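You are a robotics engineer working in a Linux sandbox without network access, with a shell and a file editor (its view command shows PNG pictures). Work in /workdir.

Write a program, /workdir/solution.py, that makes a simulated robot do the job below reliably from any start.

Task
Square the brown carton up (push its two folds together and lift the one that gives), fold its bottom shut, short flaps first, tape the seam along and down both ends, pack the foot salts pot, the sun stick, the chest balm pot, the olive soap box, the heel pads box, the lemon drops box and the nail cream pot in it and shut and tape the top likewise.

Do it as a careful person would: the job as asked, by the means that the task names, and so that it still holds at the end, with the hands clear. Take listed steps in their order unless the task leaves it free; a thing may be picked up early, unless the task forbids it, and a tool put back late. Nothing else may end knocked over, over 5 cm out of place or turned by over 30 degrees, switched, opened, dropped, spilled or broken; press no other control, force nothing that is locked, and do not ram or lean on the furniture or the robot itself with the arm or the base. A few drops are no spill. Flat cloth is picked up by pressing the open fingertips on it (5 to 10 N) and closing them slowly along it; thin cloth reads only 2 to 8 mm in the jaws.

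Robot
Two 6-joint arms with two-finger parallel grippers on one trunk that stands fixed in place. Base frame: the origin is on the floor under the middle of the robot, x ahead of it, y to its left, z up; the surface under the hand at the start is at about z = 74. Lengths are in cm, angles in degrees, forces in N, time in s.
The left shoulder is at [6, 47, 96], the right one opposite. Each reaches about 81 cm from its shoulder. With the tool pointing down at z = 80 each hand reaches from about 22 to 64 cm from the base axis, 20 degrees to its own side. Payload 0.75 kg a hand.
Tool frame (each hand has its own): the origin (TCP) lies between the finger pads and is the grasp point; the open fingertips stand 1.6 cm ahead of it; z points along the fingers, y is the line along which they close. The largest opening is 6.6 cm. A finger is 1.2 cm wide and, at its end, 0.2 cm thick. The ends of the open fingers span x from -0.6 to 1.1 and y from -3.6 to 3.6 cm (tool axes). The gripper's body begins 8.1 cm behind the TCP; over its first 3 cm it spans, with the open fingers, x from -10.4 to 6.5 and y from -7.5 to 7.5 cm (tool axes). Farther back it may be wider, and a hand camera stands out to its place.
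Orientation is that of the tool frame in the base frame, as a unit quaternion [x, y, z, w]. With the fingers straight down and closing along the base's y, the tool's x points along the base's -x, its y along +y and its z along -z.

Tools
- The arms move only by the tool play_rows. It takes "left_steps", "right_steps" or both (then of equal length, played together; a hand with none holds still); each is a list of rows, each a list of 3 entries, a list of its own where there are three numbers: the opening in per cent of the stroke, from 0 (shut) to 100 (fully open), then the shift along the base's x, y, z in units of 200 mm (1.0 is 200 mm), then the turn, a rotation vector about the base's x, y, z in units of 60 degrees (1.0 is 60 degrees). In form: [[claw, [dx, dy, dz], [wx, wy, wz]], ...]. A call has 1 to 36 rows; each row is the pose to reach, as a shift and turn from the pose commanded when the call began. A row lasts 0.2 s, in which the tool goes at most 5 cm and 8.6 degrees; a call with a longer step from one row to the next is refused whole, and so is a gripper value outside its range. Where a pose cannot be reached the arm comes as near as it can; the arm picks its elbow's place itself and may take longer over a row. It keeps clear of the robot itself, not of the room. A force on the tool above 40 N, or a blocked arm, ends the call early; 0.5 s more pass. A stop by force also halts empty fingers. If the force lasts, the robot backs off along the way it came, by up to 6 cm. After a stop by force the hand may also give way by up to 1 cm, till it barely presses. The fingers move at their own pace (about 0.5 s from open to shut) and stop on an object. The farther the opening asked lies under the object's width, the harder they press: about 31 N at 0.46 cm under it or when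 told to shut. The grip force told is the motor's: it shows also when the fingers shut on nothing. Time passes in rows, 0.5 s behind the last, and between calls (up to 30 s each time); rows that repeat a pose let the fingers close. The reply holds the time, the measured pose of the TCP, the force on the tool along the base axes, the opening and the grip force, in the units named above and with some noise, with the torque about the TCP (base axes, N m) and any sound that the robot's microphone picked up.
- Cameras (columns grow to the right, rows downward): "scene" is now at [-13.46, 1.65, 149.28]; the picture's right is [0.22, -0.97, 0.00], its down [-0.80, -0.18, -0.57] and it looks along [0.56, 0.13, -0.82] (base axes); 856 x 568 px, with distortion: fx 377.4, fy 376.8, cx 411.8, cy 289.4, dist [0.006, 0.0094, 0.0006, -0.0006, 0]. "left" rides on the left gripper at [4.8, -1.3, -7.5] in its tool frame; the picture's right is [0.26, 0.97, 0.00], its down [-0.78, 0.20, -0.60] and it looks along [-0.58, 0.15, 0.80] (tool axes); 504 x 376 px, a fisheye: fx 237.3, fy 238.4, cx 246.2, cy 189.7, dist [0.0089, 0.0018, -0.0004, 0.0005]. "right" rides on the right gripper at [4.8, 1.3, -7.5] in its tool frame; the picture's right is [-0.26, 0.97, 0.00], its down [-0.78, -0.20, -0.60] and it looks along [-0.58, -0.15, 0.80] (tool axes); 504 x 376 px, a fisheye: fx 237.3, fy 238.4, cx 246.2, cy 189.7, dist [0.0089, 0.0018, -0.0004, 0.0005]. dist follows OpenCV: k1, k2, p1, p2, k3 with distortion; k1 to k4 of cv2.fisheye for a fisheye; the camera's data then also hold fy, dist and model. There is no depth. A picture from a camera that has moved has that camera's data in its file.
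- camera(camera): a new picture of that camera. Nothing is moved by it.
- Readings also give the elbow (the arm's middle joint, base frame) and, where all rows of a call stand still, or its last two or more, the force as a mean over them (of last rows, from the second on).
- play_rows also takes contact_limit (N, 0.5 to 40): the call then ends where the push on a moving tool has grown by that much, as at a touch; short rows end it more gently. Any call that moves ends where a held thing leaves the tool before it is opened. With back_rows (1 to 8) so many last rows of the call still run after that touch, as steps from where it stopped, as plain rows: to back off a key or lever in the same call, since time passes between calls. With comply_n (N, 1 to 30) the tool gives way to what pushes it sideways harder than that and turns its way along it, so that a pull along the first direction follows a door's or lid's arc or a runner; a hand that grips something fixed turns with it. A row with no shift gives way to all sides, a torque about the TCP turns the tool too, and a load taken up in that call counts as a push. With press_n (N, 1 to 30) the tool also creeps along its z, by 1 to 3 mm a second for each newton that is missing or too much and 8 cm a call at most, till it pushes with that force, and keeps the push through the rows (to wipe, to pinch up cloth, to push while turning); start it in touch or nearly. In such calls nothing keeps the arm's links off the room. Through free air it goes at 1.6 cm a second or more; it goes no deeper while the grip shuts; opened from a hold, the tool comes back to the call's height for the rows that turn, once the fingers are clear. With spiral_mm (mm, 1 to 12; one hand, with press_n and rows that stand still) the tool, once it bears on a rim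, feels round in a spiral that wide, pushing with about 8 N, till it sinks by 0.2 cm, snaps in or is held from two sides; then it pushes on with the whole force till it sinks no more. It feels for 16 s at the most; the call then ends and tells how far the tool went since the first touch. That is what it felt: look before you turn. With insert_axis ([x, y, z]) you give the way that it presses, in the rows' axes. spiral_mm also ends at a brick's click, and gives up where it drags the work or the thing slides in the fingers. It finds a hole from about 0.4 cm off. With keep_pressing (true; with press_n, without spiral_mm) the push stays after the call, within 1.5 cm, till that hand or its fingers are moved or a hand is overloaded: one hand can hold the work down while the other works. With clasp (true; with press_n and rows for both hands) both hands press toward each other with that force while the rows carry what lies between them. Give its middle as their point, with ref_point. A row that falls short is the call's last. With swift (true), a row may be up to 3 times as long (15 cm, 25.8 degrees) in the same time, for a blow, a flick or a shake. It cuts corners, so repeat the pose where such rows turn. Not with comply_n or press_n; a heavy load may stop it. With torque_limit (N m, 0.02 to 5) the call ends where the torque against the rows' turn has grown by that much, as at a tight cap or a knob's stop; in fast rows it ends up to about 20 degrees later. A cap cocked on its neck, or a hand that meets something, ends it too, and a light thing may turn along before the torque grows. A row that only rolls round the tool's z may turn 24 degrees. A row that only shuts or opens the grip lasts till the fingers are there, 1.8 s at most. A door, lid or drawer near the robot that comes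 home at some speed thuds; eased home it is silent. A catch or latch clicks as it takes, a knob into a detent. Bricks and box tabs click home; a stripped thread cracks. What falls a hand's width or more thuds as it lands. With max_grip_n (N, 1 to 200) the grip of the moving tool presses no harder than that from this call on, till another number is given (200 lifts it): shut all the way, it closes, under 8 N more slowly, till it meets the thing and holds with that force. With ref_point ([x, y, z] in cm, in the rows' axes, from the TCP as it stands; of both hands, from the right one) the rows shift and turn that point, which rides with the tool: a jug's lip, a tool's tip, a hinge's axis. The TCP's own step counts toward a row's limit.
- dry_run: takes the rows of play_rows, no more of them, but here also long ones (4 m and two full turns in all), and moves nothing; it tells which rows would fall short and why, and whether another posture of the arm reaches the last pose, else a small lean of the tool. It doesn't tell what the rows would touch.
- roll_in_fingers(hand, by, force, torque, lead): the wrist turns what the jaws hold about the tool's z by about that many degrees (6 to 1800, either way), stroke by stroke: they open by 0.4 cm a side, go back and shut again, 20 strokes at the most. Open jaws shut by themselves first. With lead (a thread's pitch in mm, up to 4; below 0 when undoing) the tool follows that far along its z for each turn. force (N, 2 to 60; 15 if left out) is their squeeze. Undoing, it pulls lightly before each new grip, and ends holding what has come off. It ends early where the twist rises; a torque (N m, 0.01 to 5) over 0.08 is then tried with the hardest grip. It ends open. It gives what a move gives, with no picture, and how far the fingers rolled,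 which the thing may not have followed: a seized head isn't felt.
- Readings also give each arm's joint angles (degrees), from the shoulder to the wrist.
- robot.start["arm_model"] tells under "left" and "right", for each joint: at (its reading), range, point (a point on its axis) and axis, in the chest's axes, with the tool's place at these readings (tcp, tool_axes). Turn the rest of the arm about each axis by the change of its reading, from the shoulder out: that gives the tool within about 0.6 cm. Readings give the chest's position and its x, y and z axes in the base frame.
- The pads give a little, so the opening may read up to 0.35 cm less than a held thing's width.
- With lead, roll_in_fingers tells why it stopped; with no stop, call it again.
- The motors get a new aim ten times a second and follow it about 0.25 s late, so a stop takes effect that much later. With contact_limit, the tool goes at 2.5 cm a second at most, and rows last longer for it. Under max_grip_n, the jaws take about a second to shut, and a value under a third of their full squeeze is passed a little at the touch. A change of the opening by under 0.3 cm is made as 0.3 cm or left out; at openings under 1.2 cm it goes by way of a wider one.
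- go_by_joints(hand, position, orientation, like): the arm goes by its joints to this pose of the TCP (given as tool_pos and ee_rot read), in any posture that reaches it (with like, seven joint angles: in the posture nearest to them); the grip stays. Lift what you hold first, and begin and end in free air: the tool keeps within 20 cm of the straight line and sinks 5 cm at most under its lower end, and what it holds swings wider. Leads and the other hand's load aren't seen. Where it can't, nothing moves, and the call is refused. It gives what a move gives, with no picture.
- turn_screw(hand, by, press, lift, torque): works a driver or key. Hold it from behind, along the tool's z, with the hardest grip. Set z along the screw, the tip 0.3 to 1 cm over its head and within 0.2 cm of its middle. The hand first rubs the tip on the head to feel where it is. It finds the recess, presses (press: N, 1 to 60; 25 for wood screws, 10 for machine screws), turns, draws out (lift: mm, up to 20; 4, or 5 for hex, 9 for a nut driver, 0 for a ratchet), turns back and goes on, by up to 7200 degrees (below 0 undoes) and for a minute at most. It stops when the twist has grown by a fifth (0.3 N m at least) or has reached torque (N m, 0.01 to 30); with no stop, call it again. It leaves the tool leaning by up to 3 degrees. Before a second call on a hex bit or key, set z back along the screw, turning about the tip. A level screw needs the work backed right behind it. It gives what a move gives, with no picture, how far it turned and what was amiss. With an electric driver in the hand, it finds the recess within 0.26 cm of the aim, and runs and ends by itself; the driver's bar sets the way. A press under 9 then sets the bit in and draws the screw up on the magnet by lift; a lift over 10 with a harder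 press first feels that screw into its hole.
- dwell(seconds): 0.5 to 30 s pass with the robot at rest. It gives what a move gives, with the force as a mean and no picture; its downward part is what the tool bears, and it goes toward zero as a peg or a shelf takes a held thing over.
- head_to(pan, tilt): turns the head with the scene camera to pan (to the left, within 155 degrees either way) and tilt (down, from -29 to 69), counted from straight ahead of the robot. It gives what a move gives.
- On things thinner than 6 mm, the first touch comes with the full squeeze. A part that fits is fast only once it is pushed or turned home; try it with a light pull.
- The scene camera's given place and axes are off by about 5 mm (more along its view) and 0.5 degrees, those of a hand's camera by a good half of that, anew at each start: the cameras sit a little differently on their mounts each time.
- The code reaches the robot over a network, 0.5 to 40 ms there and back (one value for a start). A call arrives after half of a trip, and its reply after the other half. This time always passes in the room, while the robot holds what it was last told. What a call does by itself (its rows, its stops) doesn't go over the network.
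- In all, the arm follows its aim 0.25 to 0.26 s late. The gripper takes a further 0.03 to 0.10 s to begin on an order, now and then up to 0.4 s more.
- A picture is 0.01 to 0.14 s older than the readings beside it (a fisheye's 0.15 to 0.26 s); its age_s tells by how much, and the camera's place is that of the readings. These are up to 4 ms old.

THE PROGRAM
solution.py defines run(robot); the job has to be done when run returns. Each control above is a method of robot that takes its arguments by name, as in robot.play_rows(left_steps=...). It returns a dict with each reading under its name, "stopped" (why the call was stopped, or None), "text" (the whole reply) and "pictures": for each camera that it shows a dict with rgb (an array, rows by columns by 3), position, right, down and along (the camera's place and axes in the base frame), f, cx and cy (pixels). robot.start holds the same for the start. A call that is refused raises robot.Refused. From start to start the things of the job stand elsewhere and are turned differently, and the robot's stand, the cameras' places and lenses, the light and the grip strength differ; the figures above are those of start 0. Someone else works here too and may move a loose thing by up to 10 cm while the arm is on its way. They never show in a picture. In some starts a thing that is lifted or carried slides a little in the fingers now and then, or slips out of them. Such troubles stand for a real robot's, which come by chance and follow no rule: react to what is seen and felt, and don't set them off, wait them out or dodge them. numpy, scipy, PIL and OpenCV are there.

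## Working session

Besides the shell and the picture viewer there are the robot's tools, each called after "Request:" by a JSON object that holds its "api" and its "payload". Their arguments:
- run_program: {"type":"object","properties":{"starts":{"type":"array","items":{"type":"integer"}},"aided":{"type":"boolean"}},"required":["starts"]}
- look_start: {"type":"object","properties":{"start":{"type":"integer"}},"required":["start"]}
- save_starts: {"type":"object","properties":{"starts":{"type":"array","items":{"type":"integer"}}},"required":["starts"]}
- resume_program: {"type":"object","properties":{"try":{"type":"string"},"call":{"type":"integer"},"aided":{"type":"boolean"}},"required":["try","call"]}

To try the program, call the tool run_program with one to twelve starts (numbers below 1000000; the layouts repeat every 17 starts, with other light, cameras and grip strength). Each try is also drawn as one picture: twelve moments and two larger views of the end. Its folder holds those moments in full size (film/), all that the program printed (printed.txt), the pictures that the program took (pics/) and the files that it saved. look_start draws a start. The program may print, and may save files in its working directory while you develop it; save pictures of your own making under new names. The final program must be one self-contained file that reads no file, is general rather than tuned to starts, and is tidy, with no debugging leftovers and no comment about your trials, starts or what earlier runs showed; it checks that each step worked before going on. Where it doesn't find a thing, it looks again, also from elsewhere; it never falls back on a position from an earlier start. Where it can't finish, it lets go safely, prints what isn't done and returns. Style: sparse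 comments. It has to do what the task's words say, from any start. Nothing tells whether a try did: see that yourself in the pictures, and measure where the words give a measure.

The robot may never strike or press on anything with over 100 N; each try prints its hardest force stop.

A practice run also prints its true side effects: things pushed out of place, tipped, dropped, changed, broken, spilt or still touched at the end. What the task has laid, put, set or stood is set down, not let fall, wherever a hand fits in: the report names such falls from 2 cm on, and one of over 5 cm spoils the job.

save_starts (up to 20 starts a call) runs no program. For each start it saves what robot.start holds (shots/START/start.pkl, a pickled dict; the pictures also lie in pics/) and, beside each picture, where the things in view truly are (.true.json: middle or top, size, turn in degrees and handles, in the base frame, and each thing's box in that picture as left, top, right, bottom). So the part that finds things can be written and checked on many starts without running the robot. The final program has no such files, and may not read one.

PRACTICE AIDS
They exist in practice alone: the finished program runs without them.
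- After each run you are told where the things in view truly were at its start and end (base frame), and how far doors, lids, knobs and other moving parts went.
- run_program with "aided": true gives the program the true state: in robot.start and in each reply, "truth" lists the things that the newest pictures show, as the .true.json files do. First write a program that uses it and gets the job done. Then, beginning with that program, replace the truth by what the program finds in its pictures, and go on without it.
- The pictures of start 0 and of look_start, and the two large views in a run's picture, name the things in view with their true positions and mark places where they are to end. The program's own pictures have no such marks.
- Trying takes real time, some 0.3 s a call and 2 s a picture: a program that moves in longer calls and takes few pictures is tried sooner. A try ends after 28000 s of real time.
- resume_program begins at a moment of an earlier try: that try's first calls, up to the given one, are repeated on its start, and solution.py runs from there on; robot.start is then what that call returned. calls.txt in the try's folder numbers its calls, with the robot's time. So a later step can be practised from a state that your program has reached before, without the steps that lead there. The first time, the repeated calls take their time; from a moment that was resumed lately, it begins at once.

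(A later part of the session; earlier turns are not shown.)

```bash
cd /workdir && cat src/f_shell.py src/m_job.py src/e_calib.py; cat hd.py; cat mk2.py; cat mk3.py
```

```text
# ---------------------------------------------------------------- the carton's shape, and finding it in pictures

WIDE, LONG, FLAP = 7.7, 11.2, 7.65
FAR, LEFT, NEAR, RIGHT = range(4)
HINGES, INSET = vec(5.09, 4.68, 5.09, 4.68), vec(.2, .5, .2, .5)
CARTON_FLOOR = BOARD + .8
PLATFORM = vec((18.8, -99, 83.3), (18.8, 99, 83.3), (-50, 99, 83.3), (-50, -99, 83.3))


def hidden(points, eye, panels):
    """Which points lie behind any of these rectangles."""
    corner, u, v = panels[:, 0], panels[:, 1] - panels[:, 0], panels[:, 3] - panels[:, 0]
    normal, rays = np.cross(u, v), points - eye
    t = ((corner - eye) * normal).sum(1) / (rays @ normal.T + 1e-9)
    hit = eye + t[..., None] * rays[:, None] - corner
    inside = [np.abs((hit * side).sum(2) / (side * side).sum(1) - .5) < .5 for side in (u, v)]
    return (inside[0] & inside[1] & (t > 0) & ((1 - t) * np.linalg.norm(rays, axis=1)[:, None] > .7)).any(1)


class Carton:
    """x runs across the seam, y along it, z out of the end that is worked on. Flaps count inward from upright."""

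    def __init__(self, stance, x, y, yaw, skew=0, flaps=(0, 0, 0, 0)):
        self.stance, self.numbers = stance, vec(x, y, yaw, skew, *flaps)
        self.place, self.yaw, self.skew, self.flaps = self.numbers[:2], yaw, skew, self.numbers[4:]
        self.R = rz(yaw) @ ry(-90 * (stance == 'lying'))
        self.centre = vec(x, y, BOARD + {'lying': .2 + WIDE * cos(skew), 'bottom up': 12.75, 'upright': 5.25}[stance])
        self.top = self.centre + HINGES[LEFT] * self.R[:, 2]

    @property
    def shut(self):
        return self.flaps.min() > 80

    def at(self, pose):
        """The true pose for one that is given from the middle between the short flaps' hinges."""
        return Pose(self.top + self.R @ pose.p, self.R @ pose.R, pose.grip, pose.push and (self.R @ pose.push[0], pose.push[1]))

    def panels(self):
        """The corners of the four flaps, the four walls and, while they are open, the other end's flaps."""
        start = vec((1, -1), (1, 1), (-1, 1), (-1, -1)) @ vec((WIDE * cos(self.skew), -WIDE * sin(self.skew), 0), (0, LONG, 0))
        end = np.roll(start, -1, 0)
        along = (end - start) / np.linalg.norm(end - start, axis=1)[:, None]
        up = np.outer(HINGES, Z)
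        a, b = start + along * INSET[:, None], end - along * INSET[:, None]
        out = FLAP * (np.outer(cos(self.flaps), Z) + sin(self.flaps)[:, None] * np.cross(Z, along))
        panels = [(a + up, b + up, b + up + out, a + up + out), (start - up, end - up, end + up, start + up)]
        if self.stance != 'upright':
            panels.append((a - up, b - up, b - up - FLAP * Z, a - up - FLAP * Z))
        return self.centre + np.concatenate([np.stack(corners, 1) for corners in panels]) @ self.R.T

    def encloses(self, points):
        return (np.abs((points[..., :2] - self.place) @ self.R[:2, :2]) < (WIDE, LONG)).all(-1) & (self.stance == 'upright')

    def block(self):
        corners = (self.panels.reshape(-1, 3) - self.centre) @ self.R
        low, high = corners.min(0) - .2, corners.max(0) + .2
        return Block(self.centre + self.R @ (low + high) / 2, self.R, (high - low) / 2)

    def blocks(self):
        blocks = []
        for a, b, c, d in self.panels:
            blocks.append(Block((a + c) / 2, frame(d - a, b - a), vec(.2, math.dist(a, b) / 2, math.dist(a, d) / 2)))
        return blocks

    def sketch(self, view, flaps=range(4)):
        """Its edges as a view shows them, with those of these flaps only."""
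        blend, panel, kind = outline(len(self.panels))
        points = np.einsum('npc,ncx->npx', blend, self.panels[panel])
        shown = ~hidden(points[:, 1], view.p, np.vstack([self.panels, [PLATFORM]])) & ((panel > 3) | np.isin(panel, flaps))
        return sketch(view, Edges(points, kind), shown)

    def changed(self, by):
        x, y, yaw, skew, *flaps = self.numbers + by
        return Carton(self.stance, x, y, yaw, skew, flaps)

    def with_flaps(self, flaps):
        return Carton(self.stance, *self.numbers[:4], flaps)

    def likeness(self, view, flap):
        """How well a view bears out this flap: edges round it, and none across its face."""
        a, b, c, d = self.panels[flap]
        rim = edges([(d, c, EITHER, 5), (a, d, EITHER, 3), (b, c, EITHER, 3)])
        face = a + np.linspace(.12, .88, 5)[:, None, None] * (b - a) + np.linspace(.12, .9, 14)[:, None] * (d - a)
        drawn, pixels = sketch(view, rim, ~hidden(rim.points[:, 1], view.p, self.panels)), view.project(face)
        seen = ~hidden(face.reshape(-1, 3), view.p, self.panels).reshape(5, -1) * sample(view.clear, pixels)
        steps = (np.linalg.norm(np.diff(sample(view.tone, pixels), axis=1), axis=2) * seen[:, 1:] * seen[:, :-1]).max(1)
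        facing = min(1, 4 * abs(unit(np.cross(b - a, d - a)) @ unit(view.p - c)))
        off = np.arange(-4, 4.1, .5) * math.dist(view.p, c) / view.focal[0]
        edge = (responses(drawn, 4)[1] * np.exp(-off ** 2 / .18)).max(1) - .4 * drawn.shown * sample(view.clear, drawn.pixels[:, 1])
        return edge.sum() - facing * (steps ** 2 / (steps ** 2 + .02)).sum()

    def gapes(self, views):
        """Whether the views show a long flap standing open."""
        best = [sum(self.changed((angle - self.flaps[flap]) * np.eye(8)[4 + flap]).likeness(view, flap) for view in views)
                for flap in (FAR, NEAR) for angle in range(16, 61, 3)]  #D print('gapes', max(best))
        return max(best) > 1.5

    def taped(self, view):
        """At which places, from the right wall over the seam to the left wall, a view shows tape on both sides of the middle."""
        along = np.r_[-14.2, -12.8, np.linspace(-10, 10, 9), 12.8, 14.2]
        down = (np.abs(along) - LONG - .15).clip(0)
        middles = self.top + np.column_stack([0 * along, along - np.sign(along) * down, .55 - down]) @ self.R.T
        normals = np.where(down[:, None] > 0, np.outer(np.sign(along), self.R[:, 1]), Z)
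        pixels = view.project(middles[:, None] + np.outer((-5.6, -.7, .7, 5.6), self.R[:, 0]))
        orange, clear = sample(cv2.blur(view.tone, (3, 3)), pixels)[..., 1:].sum(2), sample(view.clear, pixels) > 0
        card = np.where(clear, orange, np.inf)[:, ::3].min(1)
        facing = ((view.p - middles) * normals).sum(1) > .25 * np.linalg.norm(view.p - middles, axis=1)
        return facing & clear[:, 1:3].all(1) & (orange[:, 1:3].min(1) > card + .25)

    def fitted(self, views, spread, flaps=range(4), reach=24):
        """The carton near this one that suits the views best, and the share of its edges that they show."""
        free = np.flatnonzero(spread)

        def model(x):
            carton = self.changed(x @ np.eye(8)[free])
            return [carton.sketch(view, flaps) for view in views]

        x, score = search(model, np.zeros(len(free)), vec(*spread)[free], reach)
        return self.changed(x @ np.eye(8)[free]), score.sum()

    def with_flaps_found(self, views):
        carton = self
        for flap in (NEAR, LEFT, RIGHT, FAR, NEAR):
            options = [carton.changed((angle - carton.flaps[flap]) * np.eye(8)[4 + flap]) for angle in range(int(min(self.flaps[flap], 0)) - 16, 101, 2)]
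            scores = [sum(option.likeness(view, flap) for view in views) - abs(option.flaps[flap] - self.flaps[flap]) / 60 for option in options]
            carton = options[int(np.argmax(scores))]
        return carton

    def found(self, views, within=1):
        """The carton as the views show it, if it is not far from this guess."""
        lying = self.stance == 'lying'
        loose = not lying and not self.shut
        spread = (2.5, 2.5, 6, 12 if lying else 4 * (self.stance != 'upright'), 0, 0, 0, 0)
        starts = [(0, 0, 0)] + [np.multiply(way, (5, 5, 14)) * within for way in itertools.product((-1, 0, 1), repeat=3)
                                if 0 < np.abs(way).sum() <= within]
        fits = [self.changed((*start, 0, 0, 0, 0, 0)).fitted(views, spread, range(4 * (not loose))) for start in starts]
        carton = max(fits, key=lambda fit: fit[1])[0]
        if loose:
            carton = carton.with_flaps_found(views)
        return carton.fitted(views, (.6, .6, 2, spread[3] / 2) + (4 * loose,) * 4, reach=6)


@functools.cache
def outline(count):
    """The pieces of the edges of so many panels: how each is blended from its panel's corners, the panel, the kind."""
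    corner, lines, panel = np.eye(4), [], []
    for i in range(count):
        across = 4 if i % 2 else 6
        sides = ((0, 1, across), (1, 2, 3), (2, 3, across)) if i // 4 == 1 else ((1, 2, 2), (2, 3, across), (3, 0, 2))
        lines += [(corner[a], corner[b], EITHER, n) for a, b, n in sides]
        panel += [i] * sum(n for _, _, n in sides)
    blend, kind = edges(lines)
    return blend, np.array(panel), kind


# ---------------------------------------------------------------- the job

class Job(Packer):
    def stages(self):
        return [('finding the bench', self.get_ready), ('clearing the goods out of the way', self.clear_bench),
                ('squaring the carton up', self.square_up), ('standing it up', self.stand_up),
                ('folding and taping its bottom', self.seal), ('turning it over', self.turn_over),
                ('packing the goods', self.pack_all), ('folding and taping its top', self.seal),
                ('drawing the hands back', lambda: self.park(self.left, self.right))]

    def withdraw(self):
        """After a mishap the hands let go and draw back."""
        if self.right.load:
            self.put_gun_back()
        for arm in (self.left, self.right):
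            with contextlib.suppress(Failed):
                self.let_go(arm)
                self.park(arm)

    def do(self, stage):
        """Does a stage, and after a mishap goes on with it from what is then seen. Returns the trouble that is left."""
        for tries_left in (3, 2, 1, 0):
            try:
                stage()
                return None
            except Failed as trouble:
                with contextlib.suppress(Failed):
                    self.withdraw()
                    if self.carton and tries_left:
                        self.see_carton()
                if not tries_left or self.right.load:
                    return trouble
                print(f'Once more: {trouble}.')


def run(robot):
    job = Job(robot)
    stages = job.stages()
    for i, (_, stage) in enumerate(stages):
        trouble = job.do(stage)
        if trouble:
            print(f'Stopped, because {trouble}. Not done: {"; ".join(name for name, _ in stages[i:])}.')
            return
    print('The carton is packed, shut and taped.')


# ---------------------------------------------------------------- finding the bench, and the arms' own errors

SURVEY = [(15, 22, 93, 60, 78, 4), (13, 28, 89, 57, 81, 86), (40, -13, 150, 125, 25, 55), (71, 40, 54, -17, 92, 57),
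          (80, 20, 88, -37, 78, 14), (80, 38, 63, -50, 88, -130), (28, 21, 82, 20, 79, -100)]
ARM_ERRORS = vec(1, 1, 1, 2, 2, 6, .3, .3, .3, .3, .3, .3)
HEAD_ERRORS = np.full(6, .6)


def placed(pieces, x, y, yaw, z=0):
    return pieces._replace(points=pieces.points @ rz(yaw).T + (x, y, z))


def joined(*parts):
    return Edges(*map(np.concatenate, zip(*parts)))


BOARD_EDGES = edges([line for s in (1, -1) for line in (((17 * s, -47, BOARD), (17 * s, 47, BOARD), STEP, 30),
                                                        ((-17, 47 * s, BOARD), (17, 47 * s, BOARD), STEP, 11))])
FLAT_EDGES = edges([line for s in (1, -1) for line in (
    ((5.8 * s, 3.58, 76.05), (12.3 * s, 3.58, 76.05), LINE, 2),
    ((4.68 * s, 4, 76.25), (4.68 * s, 18, 75.6), LINE, 4), ((5.09 * s, 3, 76.25), (5.09 * s, -18, 76.07), LINE, 6),
    ((12.4 * s, 4, 76.25), (12.4 * s, 18, 75.6), EITHER, 4), ((12.75 * s, 3, 76.25), (12.75 * s, -18, 76.07), EITHER, 6))]
    + [((-12.4, 18.52, 75.6), (12.4, 18.52, 75.6), EITHER, 8), ((-12.7, -18.4, 76.07), (12.7, -18.4, 76.07), EITHER, 8)])


def best_search(model, guesses, spread, reach=24):
    return max((search(model, guess, spread, reach) for guess in guesses), key=lambda found: found[1].sum())


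def find_bench(view):
    """The places (x, y, yaw) of the board and of the flat carton on it."""
    def in_sight(pieces):
        return [sketch(view, pieces, pieces.points[:, 1, 0] > 23.5)]

    both = joined(BOARD_EDGES, FLAT_EDGES)
    guesses = [(x, y, 0) for x in (35, 39, 43) for y in (-7, -2, 3)]
    near = best_search(lambda x: in_sight(placed(both, *x)), guesses, (3, 3, 3))[0]
    board, score = search(lambda x: in_sight(placed(BOARD_EDGES, *x)), near, (1, 1, 1), 10)
    if score.mean() < .2:
        raise Failed('the packing board is not to be seen')
    return board, find_flat(view, board)


def find_booth(view):
    """The y of the middle between the booth's walls, which look warmer than the table at their feet."""
    middles, steps = np.arange(-15, 15, .25), 0
    for k in SIDE.values():
        ys = middles + k * (BOOTH + vec(-.7, .7)[:, None])
        pixels = view.project(np.stack(np.broadcast_arrays(np.arange(30, 88)[:, None, None], ys, TABLE), -1))
        warmth = sample(view.tone, pixels)[..., 1:].sum(3)
        steps += ((warmth[:, 1] - warmth[:, 0]) * sample(view.clear, pixels).min(1)).mean(0)
    if steps.max() < .15:
        raise Failed('the walls of the booth are not to be seen')
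    return middles[steps.argmax()]


def find_flat(view, near):
    guesses = [near + (x, y, 0) for x in (0, -6, 6) for y in (0, -6, 6)]
    flat, score = best_search(lambda x: [sketch(view, placed(FLAT_EDGES, *x))], guesses, (3, 3, 4))
    if score.mean() < .12:
        raise Failed('the flat carton is not to be seen')
    return flat


def find_sheet(view):
    """The instruction sheet, which leans back behind the board."""
    axes, half = ry(29.4), vec(.2, 21, 15)
    middle = 15 * axes[:, 2] + 74.3 * Z
    a, b, c, d = (middle + axes @ (half * (0, i, k)) for i, k in ((-1, -1), (1, -1), (1, 1), (-1, 1)))
    outline = edges([(a, b, STEP, 12), (b, c, STEP, 9), (c, d, STEP, 12), (d, a, STEP, 9)])
    guesses = [(x, y, 0) for x in (60, 66, 72) for y in range(-20, 21, 8)]
    (x, y, yaw), score = best_search(lambda x: [sketch(view, placed(outline, *x))], guesses, (4, 4, 8), 30)
    if score.mean() < .2:
        raise Failed('the instruction sheet is not to be seen')
    return Block(rz(yaw) @ middle + (x, y, 0), rz(yaw) @ axes, half)


def ring(x, y, z, radius, count, kind):
    a = (np.arange(count)[:, None] + (0, .5, 1)) * 360 / count
    return Edges(np.stack([x + radius * cos(a), y + radius * sin(a), z + 0 * a], -1), np.full(count, kind))


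GUN_EDGES = joined(ring(3.75, .95, 80.3, 5.4, 14, STEP), ring(3.75, .95, 80.3, 3.67, 12, EITHER), edges([
    ((-15.3, -3, 79.3), (-2.7, -3, 79.3), STEP, 6), ((-15.3, -.7, 79.3), (-2.7, -.7, 79.3), STEP, 6),
    ((-15.3, -3, 79.3), (-15.3, -.7, 79.3), STEP, 1), ((-2.7, -3, 79.3), (-2.7, -.7, 79.3), STEP, 1)]))
GUN_PARTS = {'gun handle': ((-15.6, -3.5, 75.5), (-2, -.3, 79.6)), 'gun roll': ((-1.8, -4.6, 75), (9.3, 6.5, 80.5)),
             'gun head': ((8, -6.6, 75), (15.8, 2, 80.6))}


def find_gun(views, near, turns=(0,)):
    guesses = [near + guess for guess in itertools.product((0, -6, 6), (0, -6, 6), turns)]
    gun, score = best_search(lambda x: [sketch(view, placed(GUN_EDGES, *x)) for view in views], guesses, (3, 3, 5))
    return gun if score.mean() > .2 else None


def gun_blocks(gun):
    blocks = {name: between_corners(*corners) for name, corners in GUN_PARTS.items()}
    return {name: Block(rz(gun[2]) @ b.centre + (*gun[:2], 0), rz(gun[2]), b.half) for name, b in blocks.items()}


def arm_errors(arm, shots, bench):
    """First guess of an arm's joint offsets and camera mount, from where each of its views was truly taken."""
    eyes = []
    for view, joints in shots:
        roll = forward(arm.side, joints)[1][:, 2]
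        error, score = best_search(lambda x: [sketch(view, bench, eye=view.nudged(x))],
                                   [np.r_[0, 0, 0, roll * a] for a in (0, -8, 8)], (1, 1, 1, 3, 3, 3), 30)
        if score.sum() > 22:
            eyes.append((view, joints, view.nudged(error)))
    if len(eyes) < 4:
        raise Failed(f'the {arm.side} camera does not make out the bench')

    def misfit(x):
        pairs = [(arm.eye(view, joints, x), seen) for view, joints, seen in eyes]
        return np.concatenate([x / ARM_ERRORS] + [np.r_[(a[0] - b[0]) / .2, turn_of(a[1] @ b[1].T) / .4] for a, b in pairs])

    return least_squares(misfit, np.zeros(12), loss='soft_l1').x


def fit_errors(body, scene, shots, board, flat):
    """Sets the errors of both arms and of the scene camera so that all views agree; returns the board's place."""
    def bench(x):
        return joined(placed(BOARD_EDGES, *x[:3]), placed(FLAT_EDGES, *x[3:6]))

    def model(x):
        pieces = bench(x)
        return [sketch(scene, pieces, eye=scene.nudged(x[6:12]))] + [
            sketch(view, pieces, eye=arm.eye(view, joints, errors))
            for arm, errors in ((body.left, x[12:24]), (body.right, x[24:])) for view, joints in shots[arm.side]]

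    guess = np.r_[board, flat, np.zeros(30)]
    spread = np.r_[np.full(6, 2), HEAD_ERRORS, ARM_ERRORS, ARM_ERRORS]
    x = np.concatenate([guess[:12]] + [arm_errors(arm, shots[arm.side], bench(guess)) for arm in (body.left, body.right)])
    x, score = refine(model, x, guess, spread, 6)
    body.head = x[6:12]
    for arm, errors in ((body.left, x[12:24]), (body.right, x[24:])):
        arm.offset, arm.mount = errors[:6], errors[6:]
        arm.aim = arm.pose_at(arm.q)
    return x[:3], x[3:6]
import re,sys,glob
for f in sorted(sum((glob.glob(f'runs/{r}_start*/log.txt') for r in sys.argv[1:]),[])):
    end='b'; out=''
    for l in open(f):
        if 'its top' in l: end='t'
        w=l.split()
        if len(w)>2 and w[1] in('creased','swept','across','lowered','down') and ' a=' in l and ('creas' in out or w[1]=='creased'):
            if w[1]=='creased':
                out+=f'\n{f[5:].split("/")[0].replace("_start",".")} {end}'
            e=re.search(r'l\((.*?)\)',l)[1]; fl=dict(re.findall(r' ([bf])'+end+r'=(-?\d+)',l))
            out+=f' | {w[1][:5]}({e}) {fl.get("b","?")}/{fl.get("f","?")}' if w[1]!='down' else f' | {fl.get("b","?")}/{fl.get("f","?")}'
            if w[1]=='swept': out=out.replace('| swept','|swept')
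    print(out[1:].replace('-0.0','0').replace('0.0','0'))
import sys,glob,pickle,base64,zlib
# mk2.py [run start checkpoint]: solution.py = src/[a-y]_*.py + dev.py + e2.py
src=''.join(open(f).read() for f in sorted(glob.glob('src/[a-y]_*.py')))
import os,re
src=re.sub(r'(?m)^( *)#D ',r'\1',src).replace('  #D ','; ')
st='STATE=None\nCALL0=0\nFROM=None\n'
if len(sys.argv)>3:
    run=glob.glob(f'runs/{sys.argv[1].zfill(3)}_start{sys.argv[2]}')[0]; raw=open(f'{run}/ck_{sys.argv[3]}.pkl','rb').read(); n=pickle.loads(raw)[0]
    st=f'STATE={base64.b64encode(zlib.compress(raw))!r}\nCALL0={n}\nFROM={sys.argv[3]!r}\n'; print('resume',run[5:],n)
open('solution.py','w').write(src+open('src/dev.py').read()+st+f"UNTIL={os.environ.get('UNTIL',99)}\n"+open('e2.py').read())
# the final solution.py: src/[a-y]_*.py without the fragments marked #D
import glob,re
src=''.join(open(f).read() for f in sorted(glob.glob('src/[a-y]_*.py')))
src=re.sub(r'(?m)^ *#D .*\n','',src); src=re.sub(r'  #D .*','',src); src=re.sub(r'\n{4,}','\n\n\n',src)
open('solution.py','w').write(src); compile(src,'s','exec')
```

```bash
cd /workdir && python hd.py 107 109; cat e2.py; cat lg.sh; sed -n 1,126p src/dev.py
```

```text
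109.0 b | creas(4.9,2.8,1.1) 12/61 |swept(0.9,0.5,0.5) 35/61 | acros(-0.1,0,1.2) 62/62 | lower(-0.3,0.2,-0.3) 90/90 | 90/90 | ?/?
109.0 t | creas(1.9,0.9,2.1) 63/59 |swept(0.1,0,0.9) 63/30 | acros(-1.4,-0.9,1.3) 63/62 | lower(-1.3,-0.8,0.1) 87/87 | 90/90
109.13 b | creas(4.8,2.6,1.4) 14/60 |swept(0.4,0.1,1.1) 28/61 | acros(-0.8,-0.5,1.4) 60/61 | lower(-1.3,-0.4,-0.5) 90/90 | 90/90 | ?/?
109.13 t | creas(2.5,1.5,2.1) 61/52 |swept(0.1,-0.2,0.8) 61/32 | acros(-1.2,-1.0,1.3) 62/61 | lower(-1.2,-0.8,-0.2) 89/89 | 90/90
109.16 b | creas(4.9,2.7,1.7) 14/56 |swept(0.4,-0.1,1.4) 23/56 | acros(-1.5,-1.0,2.7) 27/55 | lower(-2.0,-1.2,4.1) 39/59 | lower(-1.3,-0.6,0.7) 70/83 | 77/89 | ?/?
109.16 t | creas(1.8,0.8,1.9) 60/63 |swept(0.2,-0.1,0.4) 60/39 | acros(-0.5,-0.7,1.7) 60/60 | lower(-0.9,-0.7,0) 89/89 | 90/90
109.7 b | creas(4.8,2.6,1.8) 14/61 |swept(0.3,-0.1,1.4) 24/61 | acros(-1.2,-0.8,1.9) 58/60 | lower(-1.2,-0.4,-0.1) 90/90 | 90/90 | ?/?
109.7 t | creas(1.7,0.8,2.3) 64/59 |swept(0.2,-0.1,1.1) 64/31 | acros(-1.3,-1.0,1.6) 64/61 | lower(-1.7,-1.2,0.4) 87/87 | 90/90
109.8 b | creas(4.4,2.6,1.6) 13/60 |swept(3.1,1.4,0.3) 34/61 | acros(-0.2,-0.2,1.4) 59/62 | lower(-0.2,0.2,-0.2) 88/88 | 90/90 | ?/?
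109.8 t | creas(1.5,0.7,1.6) 63/63 |swept(0,0,0.4) 63/36 | acros(-1.0,-0.7,1.1) 63/62 | lower(-1.2,-0.5,-0.2) 89/89 | 90/90

def run(robot):
    global END,JOB
    robot=Spy(robot); j=restore(STATE,robot) if STATE else Job(robot); JOB=j; S=j.stages(); j.stage=getattr(j,'stage',0)
    for k,v in vars(Job(robot)).items(): vars(j).setdefault(k,v)
    for it in j.items: vars(it).setdefault('lost_at',None)
    try:
        while j.stage<min(len(S),UNTIL):
            END='top' if j.stage>4 else 'bottom'; print('==',S[j.stage][0]); t=j.do(S[j.stage][1])
            if t: raise t
            j.stage+=1; save(j,f's{j.stage}')
    except Exception as e:
        import traceback; print(traceback.format_exc()); say('FAILED',j.stage,repr(e),[f.name for f in traceback.extract_tb(e.__traceback__)][1:])
    say('stage',j.stage,'call',robot.n,f'cpu {time.process_time():.0f}')
#!/bin/bash
# lg.sh run start [from-pattern] [n]
f=runs/$(printf %03d $1)_start$2/log.txt
sed -n "/${3:-.}/,\$p" $f | grep -v '^ \|Traceback' | sed 's/np.float64(\([-0-9]*.[0-9]\)[0-9]*)/\1/g; s/ C\[/ [/; s/\.0\b//g; s/, /,/g' | cut -c1-${5:-150} | head -${4:-60}
import pickle, base64, zlib
np.set_printoptions(precision=2, suppress=True, linewidth=160)
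def fm(v, n=1): return '(' + ','.join(f'{x:.{n}f}' for x in v) + ')'
say=print
def print(*a,**k):
    with open('log.txt','a') as o: say(*a,file=o,**k)
    if a and isinstance(a[0],str) and a[0][:4] in ('STOP','SHOR','Once'): say(*[str(x)[:90] for x in a])
class Spy:
    """dev wrapper: keeps the newest truth, logs everything"""
    def __init__(s, robot): s.merge = None; s._r = robot; s.start = robot.start; s.Refused = robot.Refused; s.T = {}; s.last = robot.start; s.n = CALL0; s.tag = ''; s.note(robot.start)
    def note(s, r):
        if r.get('truth'): s.T = {t['name'].replace('brown carton ', ''): t for t in r['truth']}
        if s.merge is not None and r.get('truth'): s.merge.update(s.T)
        if 'time_s' in r: s.last = r
    def __getattr__(s, k):
        f = getattr(s._r, k)
        def g(**a):
            r = f(**a); s.n += 1; s.note(r)
            if r.get('stopped'): print('STOP', s.n, r['stopped'][:150])
            for key in r:
                if 'reach' in key: print('SHORT', s.n, key[:10], r[key])
            if k == 'camera':
                c = r['pictures'][a['camera']]
                with open('shots.pkl', 'ab') as o: pickle.dump((s.n, s.tag, a['camera'], {**c, 'rgb': cv2.imencode('.png', c['rgb'])[1]}, r.get('truth'), {k: v for k, v in s.last.items() if k not in ('pictures', 'text', 'truth')}), o)
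            return r
        return g
def flatten(o,seen):
    if isinstance(o,(Spy,View)): return None
    if isinstance(o,tuple) and hasattr(o,'_fields'): return ('#T',type(o).__name__,[flatten(x,seen) for x in o])
    if type(o).__name__ in globals() and hasattr(o,'__dict__') and not isinstance(o,np.ndarray):
        if id(o) in seen: return ('#R',id(o))
        seen.add(id(o)); return ('#O',type(o).__name__,id(o),{k:flatten(v,seen) for k,v in o.__dict__.items() if not callable(v)})
    if isinstance(o,dict): return {k:flatten(v,seen) for k,v in o.items()}
    if isinstance(o,(list,tuple)): return type(o)(flatten(x,seen) for x in o)
    return o
def unflatten(o,seen):
    if isinstance(o,tuple) and o and isinstance(o[0],str) and o[0][:1]=='#':
        if o[0]=='#T': return globals()[o[1]](*[unflatten(x,seen) for x in o[2]])
        if o[0]=='#R': return seen[o[1]]
        x=seen[o[2]]=object.__new__(globals()[o[1]]); x.__dict__.update({k:unflatten(v,seen) for k,v in o[3].items()}); return x
    if isinstance(o,dict): return {k:unflatten(v,seen) for k,v in o.items()}
    if isinstance(o,(list,tuple)): return type(o)(unflatten(x,seen) for x in o)
    return o
def save(j,name): pickle.dump((j.body.robot.n,flatten(j,set())),open(f'ck_{name}.pkl','wb'))
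def restore(blob,robot):
    j=unflatten(pickle.loads(zlib.decompress(base64.b64decode(blob)))[1],{}); j.body.robot=robot; return j
def flaps(b):
    return ' '.join(f"{''.join(w[0] for w in n.split()[:2])}={t['now']:.0f}" for n, t in sorted(b.robot.T.items()) if 'flap' in n)
def tbox(b, end='bottom'):
    T = b.robot.T; P = {k: vec(*T[f'{k} {end} flap']['pivot']) for k in ('left', 'right', 'front', 'back') if f'{k} {end} flap' in T}
    if 'left' in P and 'right' in P: c = (P['left'] + P['right']) / 2; n = unit((P['left'] - P['right']) * vec(1, 1, 0))
    else: c = (P['front'] + P['back']) / 2 - .4 * Z; n = unit(np.cross(Z, P['back'] - P['front']))
    return c, n * np.sign(n @ vec(-.5, 1, 0))
def guntrue(b):
    t = b.robot.T['red tape gun']; h = vec(*t['handles'][0]); d = unit(vec(*t['centre']) - h)
    w = unit(np.cross(d, -b.right.pose.R[:, 1])); u = turn(-10.2 * w) @ d; G = np.column_stack([u, np.cross(w, u), w])
    return h + 23.5 * u - 3.3 * G[:, 1], G
END='bottom'
def tcart(T):
    """true state from the truth list: walls and flaps"""
    s=''
    for n in ('left wall','right wall'):
        if n in T: s=f"a={T[n]['now']:.0f}"; break
    else:
        if 'back wall' in T: s=f"a={180-T['back wall']['now']:.0f}"
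    s+=' '+' '.join(f"{''.join(w[0] for w in n.split()[:2])}={t['now']:.0f}" for n,t in sorted(T.items()) if 'flap' in n and (abs(t['now'])>1.5 or END in n))
    if 'brown carton' in T: t=T['brown carton']; s+=f" C{t['centre']} y{t['yaw']} t{t['tilt']}"
    return s
def dev(j,tag,cam='scene'):
    r=j.body.robot; r.tag=tag; r.camera(camera=cam)
    print(r.n,tag,*[f"{a.side[0]}{fm(a.pose.p-a.aim.p)}o{a.opening:.1f}" for a in (j.left,j.right)],tcart(r.T),*j.body.sounds); j.body.sounds=[]
Job.dev=dev
_see=Folder.see_carton
def see_logged(j,*arms):
    r=j.body.robot; r.tag='seen'; r.merge={}; c=_see(j,*arms); T,r.merge=r.merge,None; print(r.n,'seen',fm(j.carton.numbers),f'{j.score:.0f} |',tcart(T)); arms or save(j,f'c{r.n}'); return c
Folder.see_carton=see_logged
def seen(j,*arms): return j.see_carton(*arms)
def gunlog(j,tag):
    r=j.body.robot; r.tag=str(tag); r.camera(camera='scene'); c=j.carton; a=j.right; h=j.gun_hold
    s=f'{r.n} {tag} read{fm((a.pose.p+a.pose.R@(-h.p@h.R)-c.top)@c.R)}'
    try:
        c1,n1=tbox(j.body,END)
        if 'left '+END+' flap' not in r.T and not ('front '+END+' flap' in r.T): raise KeyError
        j.tb=c1,n1
    except KeyError: c1,n1=getattr(j,'tb',(c.top,c.R[:,1]))
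    if 'red tape gun' in r.T:
        o,G=guntrue(j.body); B=np.column_stack([np.cross(n1,Z),n1,Z]); u=G[:,0]@B; ut=G[:,0]@a.pose.R
        s+=f' true{fm((o-c1)@B)} lean{atan(-u[1],-u[2]):.0f} side{57*u[0]:.0f} droop{atan(ut[2],ut[0]):.0f} box{fm(((c1-c.top)@c.R)[:2])}'
    print(s,flaps(j.body)[:17],*j.body.sounds); j.body.sounds=[]
_take=Body.take
def take_logged(s,reply):
    row=[]
    for h,a in s.arms.items():
        q=np.delete(vec(*reply[h+'_joint angles']),2); qc=min(inverse(h,a.sent.p,a.sent.R) or [q],key=lambda x:np.abs(wrap(x-q)).max())
        if h+'_ft_force' in reply: row.append((h,q,wrap(qc-q),vec(*reply[h+'_ft_force']),vec(*reply[h+'_wrist_torque']),a.aim.push))
    if isinstance(s.robot,Spy):
        with open('forces.pkl','ab') as o: pickle.dump((s.robot.n,reply['stopped'],row),o)
    return _take(s,reply)
Body.take=take_logged
_track=Item.track
def track_logged(it,view):
    was=it.centre; ok=_track(it,view); JOB and itemlog(JOB,it,was,ok); return ok
Item.track=track_logged; JOB=None
def itemlog(j,it,was,ok):
    r=j.body.robot; t=r.T.get(it.name); R=j.carton.R if j.carton else np.eye(3)
    print(r.n,it.name[:4],ok,f'{it.score:.2f}',fm(it.centre),'seen',fm((it.centre-was)@R),f'tilt{it.tilt:.0f}',*(['true',fm((vec(*t['centre'])+(CX,0,0)-was)@R),f"tilt{t['tilt']}"] if t else []))
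CX=-.3
def cartonlog(j,c,score,views):
    r=j.body.robot; print(r.n,'carton',fm(c.numbers),f'{score:.0f}',r.T.get('inside',{}).get('top'),r.T.get('inside',{}).get('yaw'))
def holdlog(j,it,arm,hold,h):
    r=j.body.robot; P=arm.pose; a,b=it.held(P,hold),it.held(P,h); t=r.T.get(it.name)
    print(r.n,'hold',it.name[:4],f'{it.score:.2f} o{arm.opening:.1f}',fm((b.centre-a.centre)@P.R),f'tilt{b.tilt:.0f}',*(['true',fm((vec(*t['centre'])+(CX,0,0)-a.centre)@P.R),f"tilt{t['tilt']}"] if t else []))
_pers=Porter.persevere
def pers(j,*a):
    ok=_pers(j,*a); save(j,f'c{j.body.robot.n}'); return ok
Porter.persevere=pers
def safe(f):
    def g(*a):
        try: return f(*a)
        except Exception as e: print('logger',f.__name__,repr(e))
    return g
itemlog,holdlog,cartonlog,gunlog,tcart=map(safe,(itemlog,holdlog,cartonlog,gunlog,tcart)); Job.dev=safe(dev)
_inspect=Bench.inspect
def inspect_logged(j,it,view):
    r=j.body.robot; r.tag='inspect'; ok=_inspect(j,it,view); t=r.T.get(it.name); print(r.n,'inspect',it.name[:4],ok,fm(it.centre),f'tilt{it.tilt:.0f}',*([t['centre'],t['tilt']] if t else [])); return ok
Bench.inspect=inspect_logged
```

```bash
cd /workdir && cat src/k_turn.py src/g_bench.py src/l_pack.py
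```

```text
# ---------------------------------------------------------------- turning the carton over

CORNER = vec(7.9, 11.4, 0)
CLASP, CLASP_BELOW = 14, 1.8


def cupping(k, middle, R, pitch, out=0, force=0):
    """Open fingers round one of two opposite corners; middle and R are the carton's, at the height of the clasp."""
    d = k * unit((1, 1, 0))
    tip = k * CORNER + (out - STROKE / 2 + .6 * abs(sin(pitch))) * d
    hand = frame(-d * cos(pitch) - Z * sin(pitch), -k * np.cross(d, Z))
    return tip_at(middle + R @ tip, R @ hand, STROKE, (-k * force * R @ unit(CORNER), TIP * Z))


def clasping_way(k, start, goal, over):
    """Clasps the carton, takes it to a goal, rolling it over about its diagonal if need be, and lets go."""
    below = CLASP_BELOW * (1 if start.stance == 'bottom up' else -1)
    middle, end = start.centre - below * Z, goal.centre + (CLASP_BELOW - .3) * Z
    corners = (start.panels.reshape(-1, 3) - middle) @ start.R
    yaw = goal.yaw + over * 2 * atan(*CORNER[:2])
    way = [cupping(k, middle + up * Z, start.R, 34, *step) for up, *step in ((7, 7), (0, 4.5), (0, 1.5), (0, 0), (0, 0, CLASP))]
    for t in np.linspace(0, 1, 25):
        R = rz(start.yaw + (yaw - start.yaw) * t) @ turn(186 * over * t * unit(CORNER))
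        place = vec(*(middle + (end - middle) * t)[:2], BOARD + 1.5 + over - (corners @ R.T)[:, 2].min())
        way.append(cupping(k, place, R, (34 + 4 * t) * cos(186 * over * t), 0, CLASP))
    R = rz(yaw) @ turn(180 * over * unit(CORNER))
    leave = ((0, 0, CLASP), (0, 0, 3), (0, 1), (2.5, 4), (12, 6.5))
    return way + [cupping(k, end + up * Z, R, 38 * cos(180 * over), *step) for up, *step in leave]


class Turner(Taper):
    def clasped(self):
        """Whether the hands, which press toward each other, are kept as far apart as the carton's corners would."""
        #D print('clasped', math.dist(self.left.pose.p, self.right.pose.p) - math.dist(self.left.aim.p, self.right.aim.p))
        return abs(math.dist(self.left.pose.p, self.right.pose.p) - math.dist(self.left.aim.p, self.right.aim.p)) < 2.5

    def clasp_and_move(self, goals):
        """Takes the carton in both hands to the goal that suits them best."""
        start, blocks = self.carton, self.body.obstacles('carton')

        def ways_to(goal):
            return {side: clasping_way(k, start, goal, goal.stance != start.stance) for side, k in SIDE.items()}

        def leeway(goal):
            return min(1, *(self.leeway(self.body.arms[side], way, blocks, -.5) for side, way in ways_to(goal).items()))

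        goal = max(goals, key=leeway)
        if leeway(goal) <= -.5:
            raise Failed('the arms have no room to move the carton')
        ways = ways_to(goal)
        self.approach(**ways)
        self.follow(ways, slice(1, 2), speed=2)
        if not (self.follow(ways, slice(2, 5), speed=.7, hold=1) and self.clasped()):
            self.follow(ways, slice(3, None, -1), speed=1.5)
            raise Failed('the hands missed the corners of the carton')
        #D self.dev('clasp')
        reached = 5
        for _ in range(4):
            if self.follow(ways, slice(reached, -5), speed=2.5, spin=6):
                break
            reached = min(range(5, 30), key=lambda i: steps_between(self.left.pose, ways['left'][i], .1, .5))
        #D self.dev('rolled')
        self.follow(ways, slice(-5, -3), speed=.6)  #D self.dev('down')
        self.follow(ways, slice(-3, None), speed=1.5)  #D self.dev('free')
        self.note_carton(goal)
        if goal.stance != start.stance:
            self.strips = []

    def turn_over(self):
        if self.carton.stance == 'bottom up':
            self.clasp_and_move([Carton('upright', x, y, yaw) for yaw in (0, -10, -20, -30) for x, y in ((39, -7), (39, -2), (36, -4))])
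        self.see_carton()

    def is_workable(self):
        try:
            self.gun_hold = gun_hold(DROOP)
            self.latching_ways()
            self.plan_strip()
        except Failed:
            return False
        return self.steepest > 60

    def put_in_place(self, slack=1):
        """Turns and shifts the carton to where both hands can work on it: by a long flap while it is open and empty."""
        for _ in range(3):
            carton = self.carton
            goal = Carton(carton.stance, *WORK[carton.stance], carton.skew, carton.flaps)
            off = max(math.dist(carton.place, goal.place) / 1.5, abs(carton.yaw - goal.yaw) / 2.5)
            by_a_flap = abs(carton.flaps[NEAR]) < 35 and carton.flaps[[LEFT, RIGHT]].min() < DOWN_ALREADY and \
                not any(carton.encloses(item.centre) for item in self.items)
            if off < (slack if by_a_flap else 1) or (not by_a_flap and off < 4 and self.is_workable()):
                return
            if by_a_flap:
                holds = [on_flap(NEAR, carton.flaps[NEAR], lean, radius=3.3) for lean in (0, -25, 25)]
                self.carry(self.right, NEAR, [(hold, 0) for hold in holds + flipped(holds)], goal)
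            else:
                self.clasp_and_move([goal])
            self.see_carton()


# ---------------------------------------------------------------- the bench and what stands on it

class Bench:
    """Knows where things are, and looks for them."""

    def __init__(self, robot):
        self.body = Body(robot)
        self.left, self.right = self.body.left, self.body.right
        self.items = goods()
        self.board = self.flat = self.gun = self.gun_home = self.gun_hold = self.carton = None
        self.steepest, self.strips = 68, []

    def park(self, *arms):
        def to_its_side(arm):
            self.body.travel(arm, Pose(vec(31, 41 * arm.sign, 108), DOWN, STROKE))

        for arm in arms:
            try:
                to_its_side(arm)
            except Failed:
                to_its_side(self.body.other(arm))
                to_its_side(arm)

    def get_ready(self):
        body = self.body
        body.things = {'bench': between_corners((0, -70, 0), (110, 70, 86)), 'sheet': between_corners((64, -70, 0), (110, 70, 104))}
        body.take(body.robot.head_to(pan=0, tilt=50))
        self.park(self.left, self.right)
        scene = body.look()
        board, flat = find_bench(scene)
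        body.furniture = furniture(find_booth(scene))
        shots = {side: [] for side in SIDE}
        for arm in (self.left, self.right):
            for q in SURVEY:
                body.travel(arm, arm.pose_at(vec(*q)))
                shots[arm.side].append((body.look(arm), arm.joints))
            self.park(arm)
        self.board, self.flat = fit_errors(body, scene, shots, board, flat)
        for arm in (self.left, self.right):
            for view, joints in shots[arm.side]:
                view.p, view.R = arm.eye(view, joints)
            body.wood[arm.side] = wood_tone([view for view, _ in shots[arm.side]], self.board)
        scene.p, scene.R = scene.nudged(body.head)
        body.wood['scene'] = wood_tone([scene], self.board)
        board = Block(vec(*self.board[:2], TABLE), rz(self.board[2]), vec(17, 47, BOARD - TABLE))
        body.furniture = [board, *furniture(find_booth(scene))]
        body.things = {'sheet': find_sheet(scene)}
        self.note_flat(self.flat)
        self.note_gun(find_gun([scene], self.board + (2, -39, 0)))

    def note_flat(self, flat):
        self.flat = flat
        self.body.things['carton'] = Block(vec(*flat[:2], BOARD), rz(flat[2]), vec(12.8, 18.6, 1.4))

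    def note_gun(self, gun):
        if gun is None:
            raise Failed('the tape gun is not to be seen')
        self.gun = gun
        self.body.things.update(gun_blocks(gun))

    def floor(self, points):
        """The height of what bears a thing under each point."""
        sheet = self.body.things['sheet']
        on_board = (np.abs((points[..., :2] - self.board[:2]) @ rz(self.board[2])[:2, :2]) < (17, 47)).all(-1)
        depth, across, _ = np.moveaxis((points - sheet.centre) @ sheet.axes, -1, 0)
        slope = np.where(np.abs(across) < sheet.half[1], points[..., 2] - (depth + sheet.half[0]) / sheet.axes[2, 0], 0)
        inside = self.carton.encloses(points) if self.carton else False
        return np.maximum(np.where(inside, CARTON_FLOOR, np.where(on_board, BOARD, TABLE)), slope)

    def look(self, arm=None):
        view = self.body.look(arm)
        view.hide(*(block for name, block in self.body.things.items() if name in GUN_PARTS))
        return view

    def peek(self, arm, point, views=(), distance=15, side=(0, 0, 0)):
        """A hand's view of a point, from that side, or from another than these views."""
        blocks, options = self.body.obstacles(), []
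        for heading, tilt, far in itertools.product(range(-150, 151, 30), (10, 30, 50, 70), (0, 8)):
            R = rz(heading) @ ry(-tilt) @ DOWN
            pose = Pose(point - (distance + far) * R[:, 2], R, STROKE)
            sight = unit(point - pose.p - R @ (4.8, 0, -7.5))
            alike = sum(max(0, unit(point - view.p) @ sight - .6) for view in views) + sight @ side
            options += [(400 * alike + 5 * far + tilt / 3 + np.abs(q - arm.q).max() / 3, q) for q in arm.postures(pose, 8)]
        for _, q in sorted(options, key=lambda option: option[0]):
            if gap(arm.balls(q), blocks) > 3:
                self.body.travel(arm, arm.pose_at(q)._replace(grip=STROKE))
                return self.look(arm)
        raise Failed(f'the {arm.side} hand gets no view of {point.round()}')

    def arm_for(self, point):
        return self.left if point[1] > 0 else self.right

    def note(self, item):
        self.body.things[item.name] = item.block()

    def places_of(self, item, view):
        """Where a view may show an item, the likeliest first."""
        found = [(item.fit([view], self.floor, place), item.centre, item.axes) for place in item.likely_places(view, self.floor)]
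        taken, places = [other.centre for other in self.items if other.known and other is not item], []
        for score, centre, axes in sorted(found, key=lambda entry: -entry[0]):
            if score > .5 and centre[2] < 88 and all(math.dist(centre, place) > 3 for place in taken):
                taken.append(centre)
                places.append((centre, axes))
        return places

    def take_stock(self):
        """Notes where the head's camera shows the goods that are not yet known, or no longer where they were."""
        self.park(self.left, self.right)
        scene = self.look()
        for item in self.items:
            if item.known and not (self.carton and self.carton.encloses(item.centre)) and not item.shows_in(scene):
                item.lose(item.centre)
        for item in sorted(self.items, key=lambda item: item.mark not in GAUDY):
            for item.centre, item.axes in () if item.known else self.places_of(item, scene)[:1]:
                item.views = [scene]
                self.note(item)

    def outlooks(self, lost_at):
        """Views of where a thing was lost, then of the whole bench: the head's, then the hands'."""
        if lost_at is not None:
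            self.park(self.body.other(self.arm_for(lost_at)))
            with contextlib.suppress(Failed):
                yield self.peek(self.arm_for(lost_at), lost_at, distance=20)
        self.park(self.left, self.right)
        yield self.look()
        for arm in (self.left, self.right):
            for x, y in ((58, 14), (55, 34), (36, 36), (30, 10)):
                with contextlib.suppress(Failed):
                    yield self.peek(arm, vec(x, self.board[1] + y * arm.sign, 77), distance=22)
            self.park(arm)

    def inspect(self, item, view):
        """Takes a close look where a view has shown an item; says whether it is there."""
        place, views = item.centre, [view]
        arm = self.arm_for(place)
        self.note(item)
        self.park(self.body.other(arm))
        for _ in range(2):
            views.append(self.peek(arm, place, views))
            score = item.fit(views, self.floor, place)
            if item.tilt < 1 and score > 1:
                break
        self.note(item)
        item.known = score > .7 and any(item.shows_in(view) for view in views[1:])
        item.views = views if item.known else []
        return item.known

    def find(self, item):
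        likeliest = self.body.things.get(item.name)
        if item.views and self.inspect(item, item.views[0]):
            return
        for view in self.outlooks(item.lost_at):
            for item.centre, item.axes in self.places_of(item, view):
                if self.inspect(item, view):
                    return
        self.body.things.pop(item.name, None)
        if likeliest:
            self.body.things[item.name] = likeliest
        raise Failed(f'the {item.name} is not to be found')


# ---------------------------------------------------------------- packing

class Packer(Turner):
    def place_in_carton(self, item, hold, planned):
        """The tool's pose that stands the item at its place; it was to be held as planned, and is held so."""
        u, v, heading, _ = PLACES[item.name]
        R = self.carton.R @ rz(heading) @ LEANING @ planned.R.T @ hold.R
        return self.put_at(item, hold, R, (self.carton.centre + self.carton.R @ (u, v, 0))[:2], 1.1)

    def hand_over(self, item):
        """Stands the item where the right hand can take it for packing."""
        between_arms = [vec(max(26, self.board[0] - 13) + x, y) for x, y in ((0, 9), (0, 11), (2, 11), (0, 7))]
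        right = self.free_places(item, self.right, (-8, -11, 6, 9, 3, 12), (26, 29, 23))
        self.shift(item, lambda arm: between_arms if arm is self.left else right)

    def put_in(self, item, planned):
        body, arm = self.body, self.right
        move = Move(0, arm, planned, self.place_in_carton(item, planned, planned), OVER_THE_FLAPS)
        with self.holding(item, move):
            view, hold = self.bring(item, move)
            views = [self.look(), view]
            for view in views:
                view.hide(item.held(arm.pose, hold).block())
            carton, score = self.carton.fitted(views, (1, 1, 2, 0, 2, 1, 2, 1), reach=12)  #D cartonlog(self, carton, score, views)
            self.note_carton(carton)
            put = self.place_in_carton(item, hold, planned)
            body.move(arm, [shifted(put, up * Z)._replace(grip=0) for up in (OVER_THE_FLAPS, 10)], speed=2)
            body.settle(arm)
            self.set_down(item, move, hold, put)
        item.track(self.look(arm))
        body.move(arm, shifted(put, 15 * Z))

    def is_packed(self, item):
        return self.carton.encloses(item.centre) and (item.centre + item.corners @ item.axes.T)[:, 2].max() < self.carton.top[2]

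    def pack(self, item):
        hold = self.packing_hold(item)
        if hold is None:
            self.hand_over(item)
        else:
            self.put_in(item, hold)

    def pack_all(self):
        self.put_in_place()
        self.set_long_flaps(46, 35, 70)
        for item in sorted(self.items, key=lambda item: list(PLACES).index(item.name)):
            if not self.persevere(item, self.is_packed, self.pack):
                raise Failed(f'the {item.name} could not be packed')
        for item in self.items:
            del self.body.things[item.name]
```

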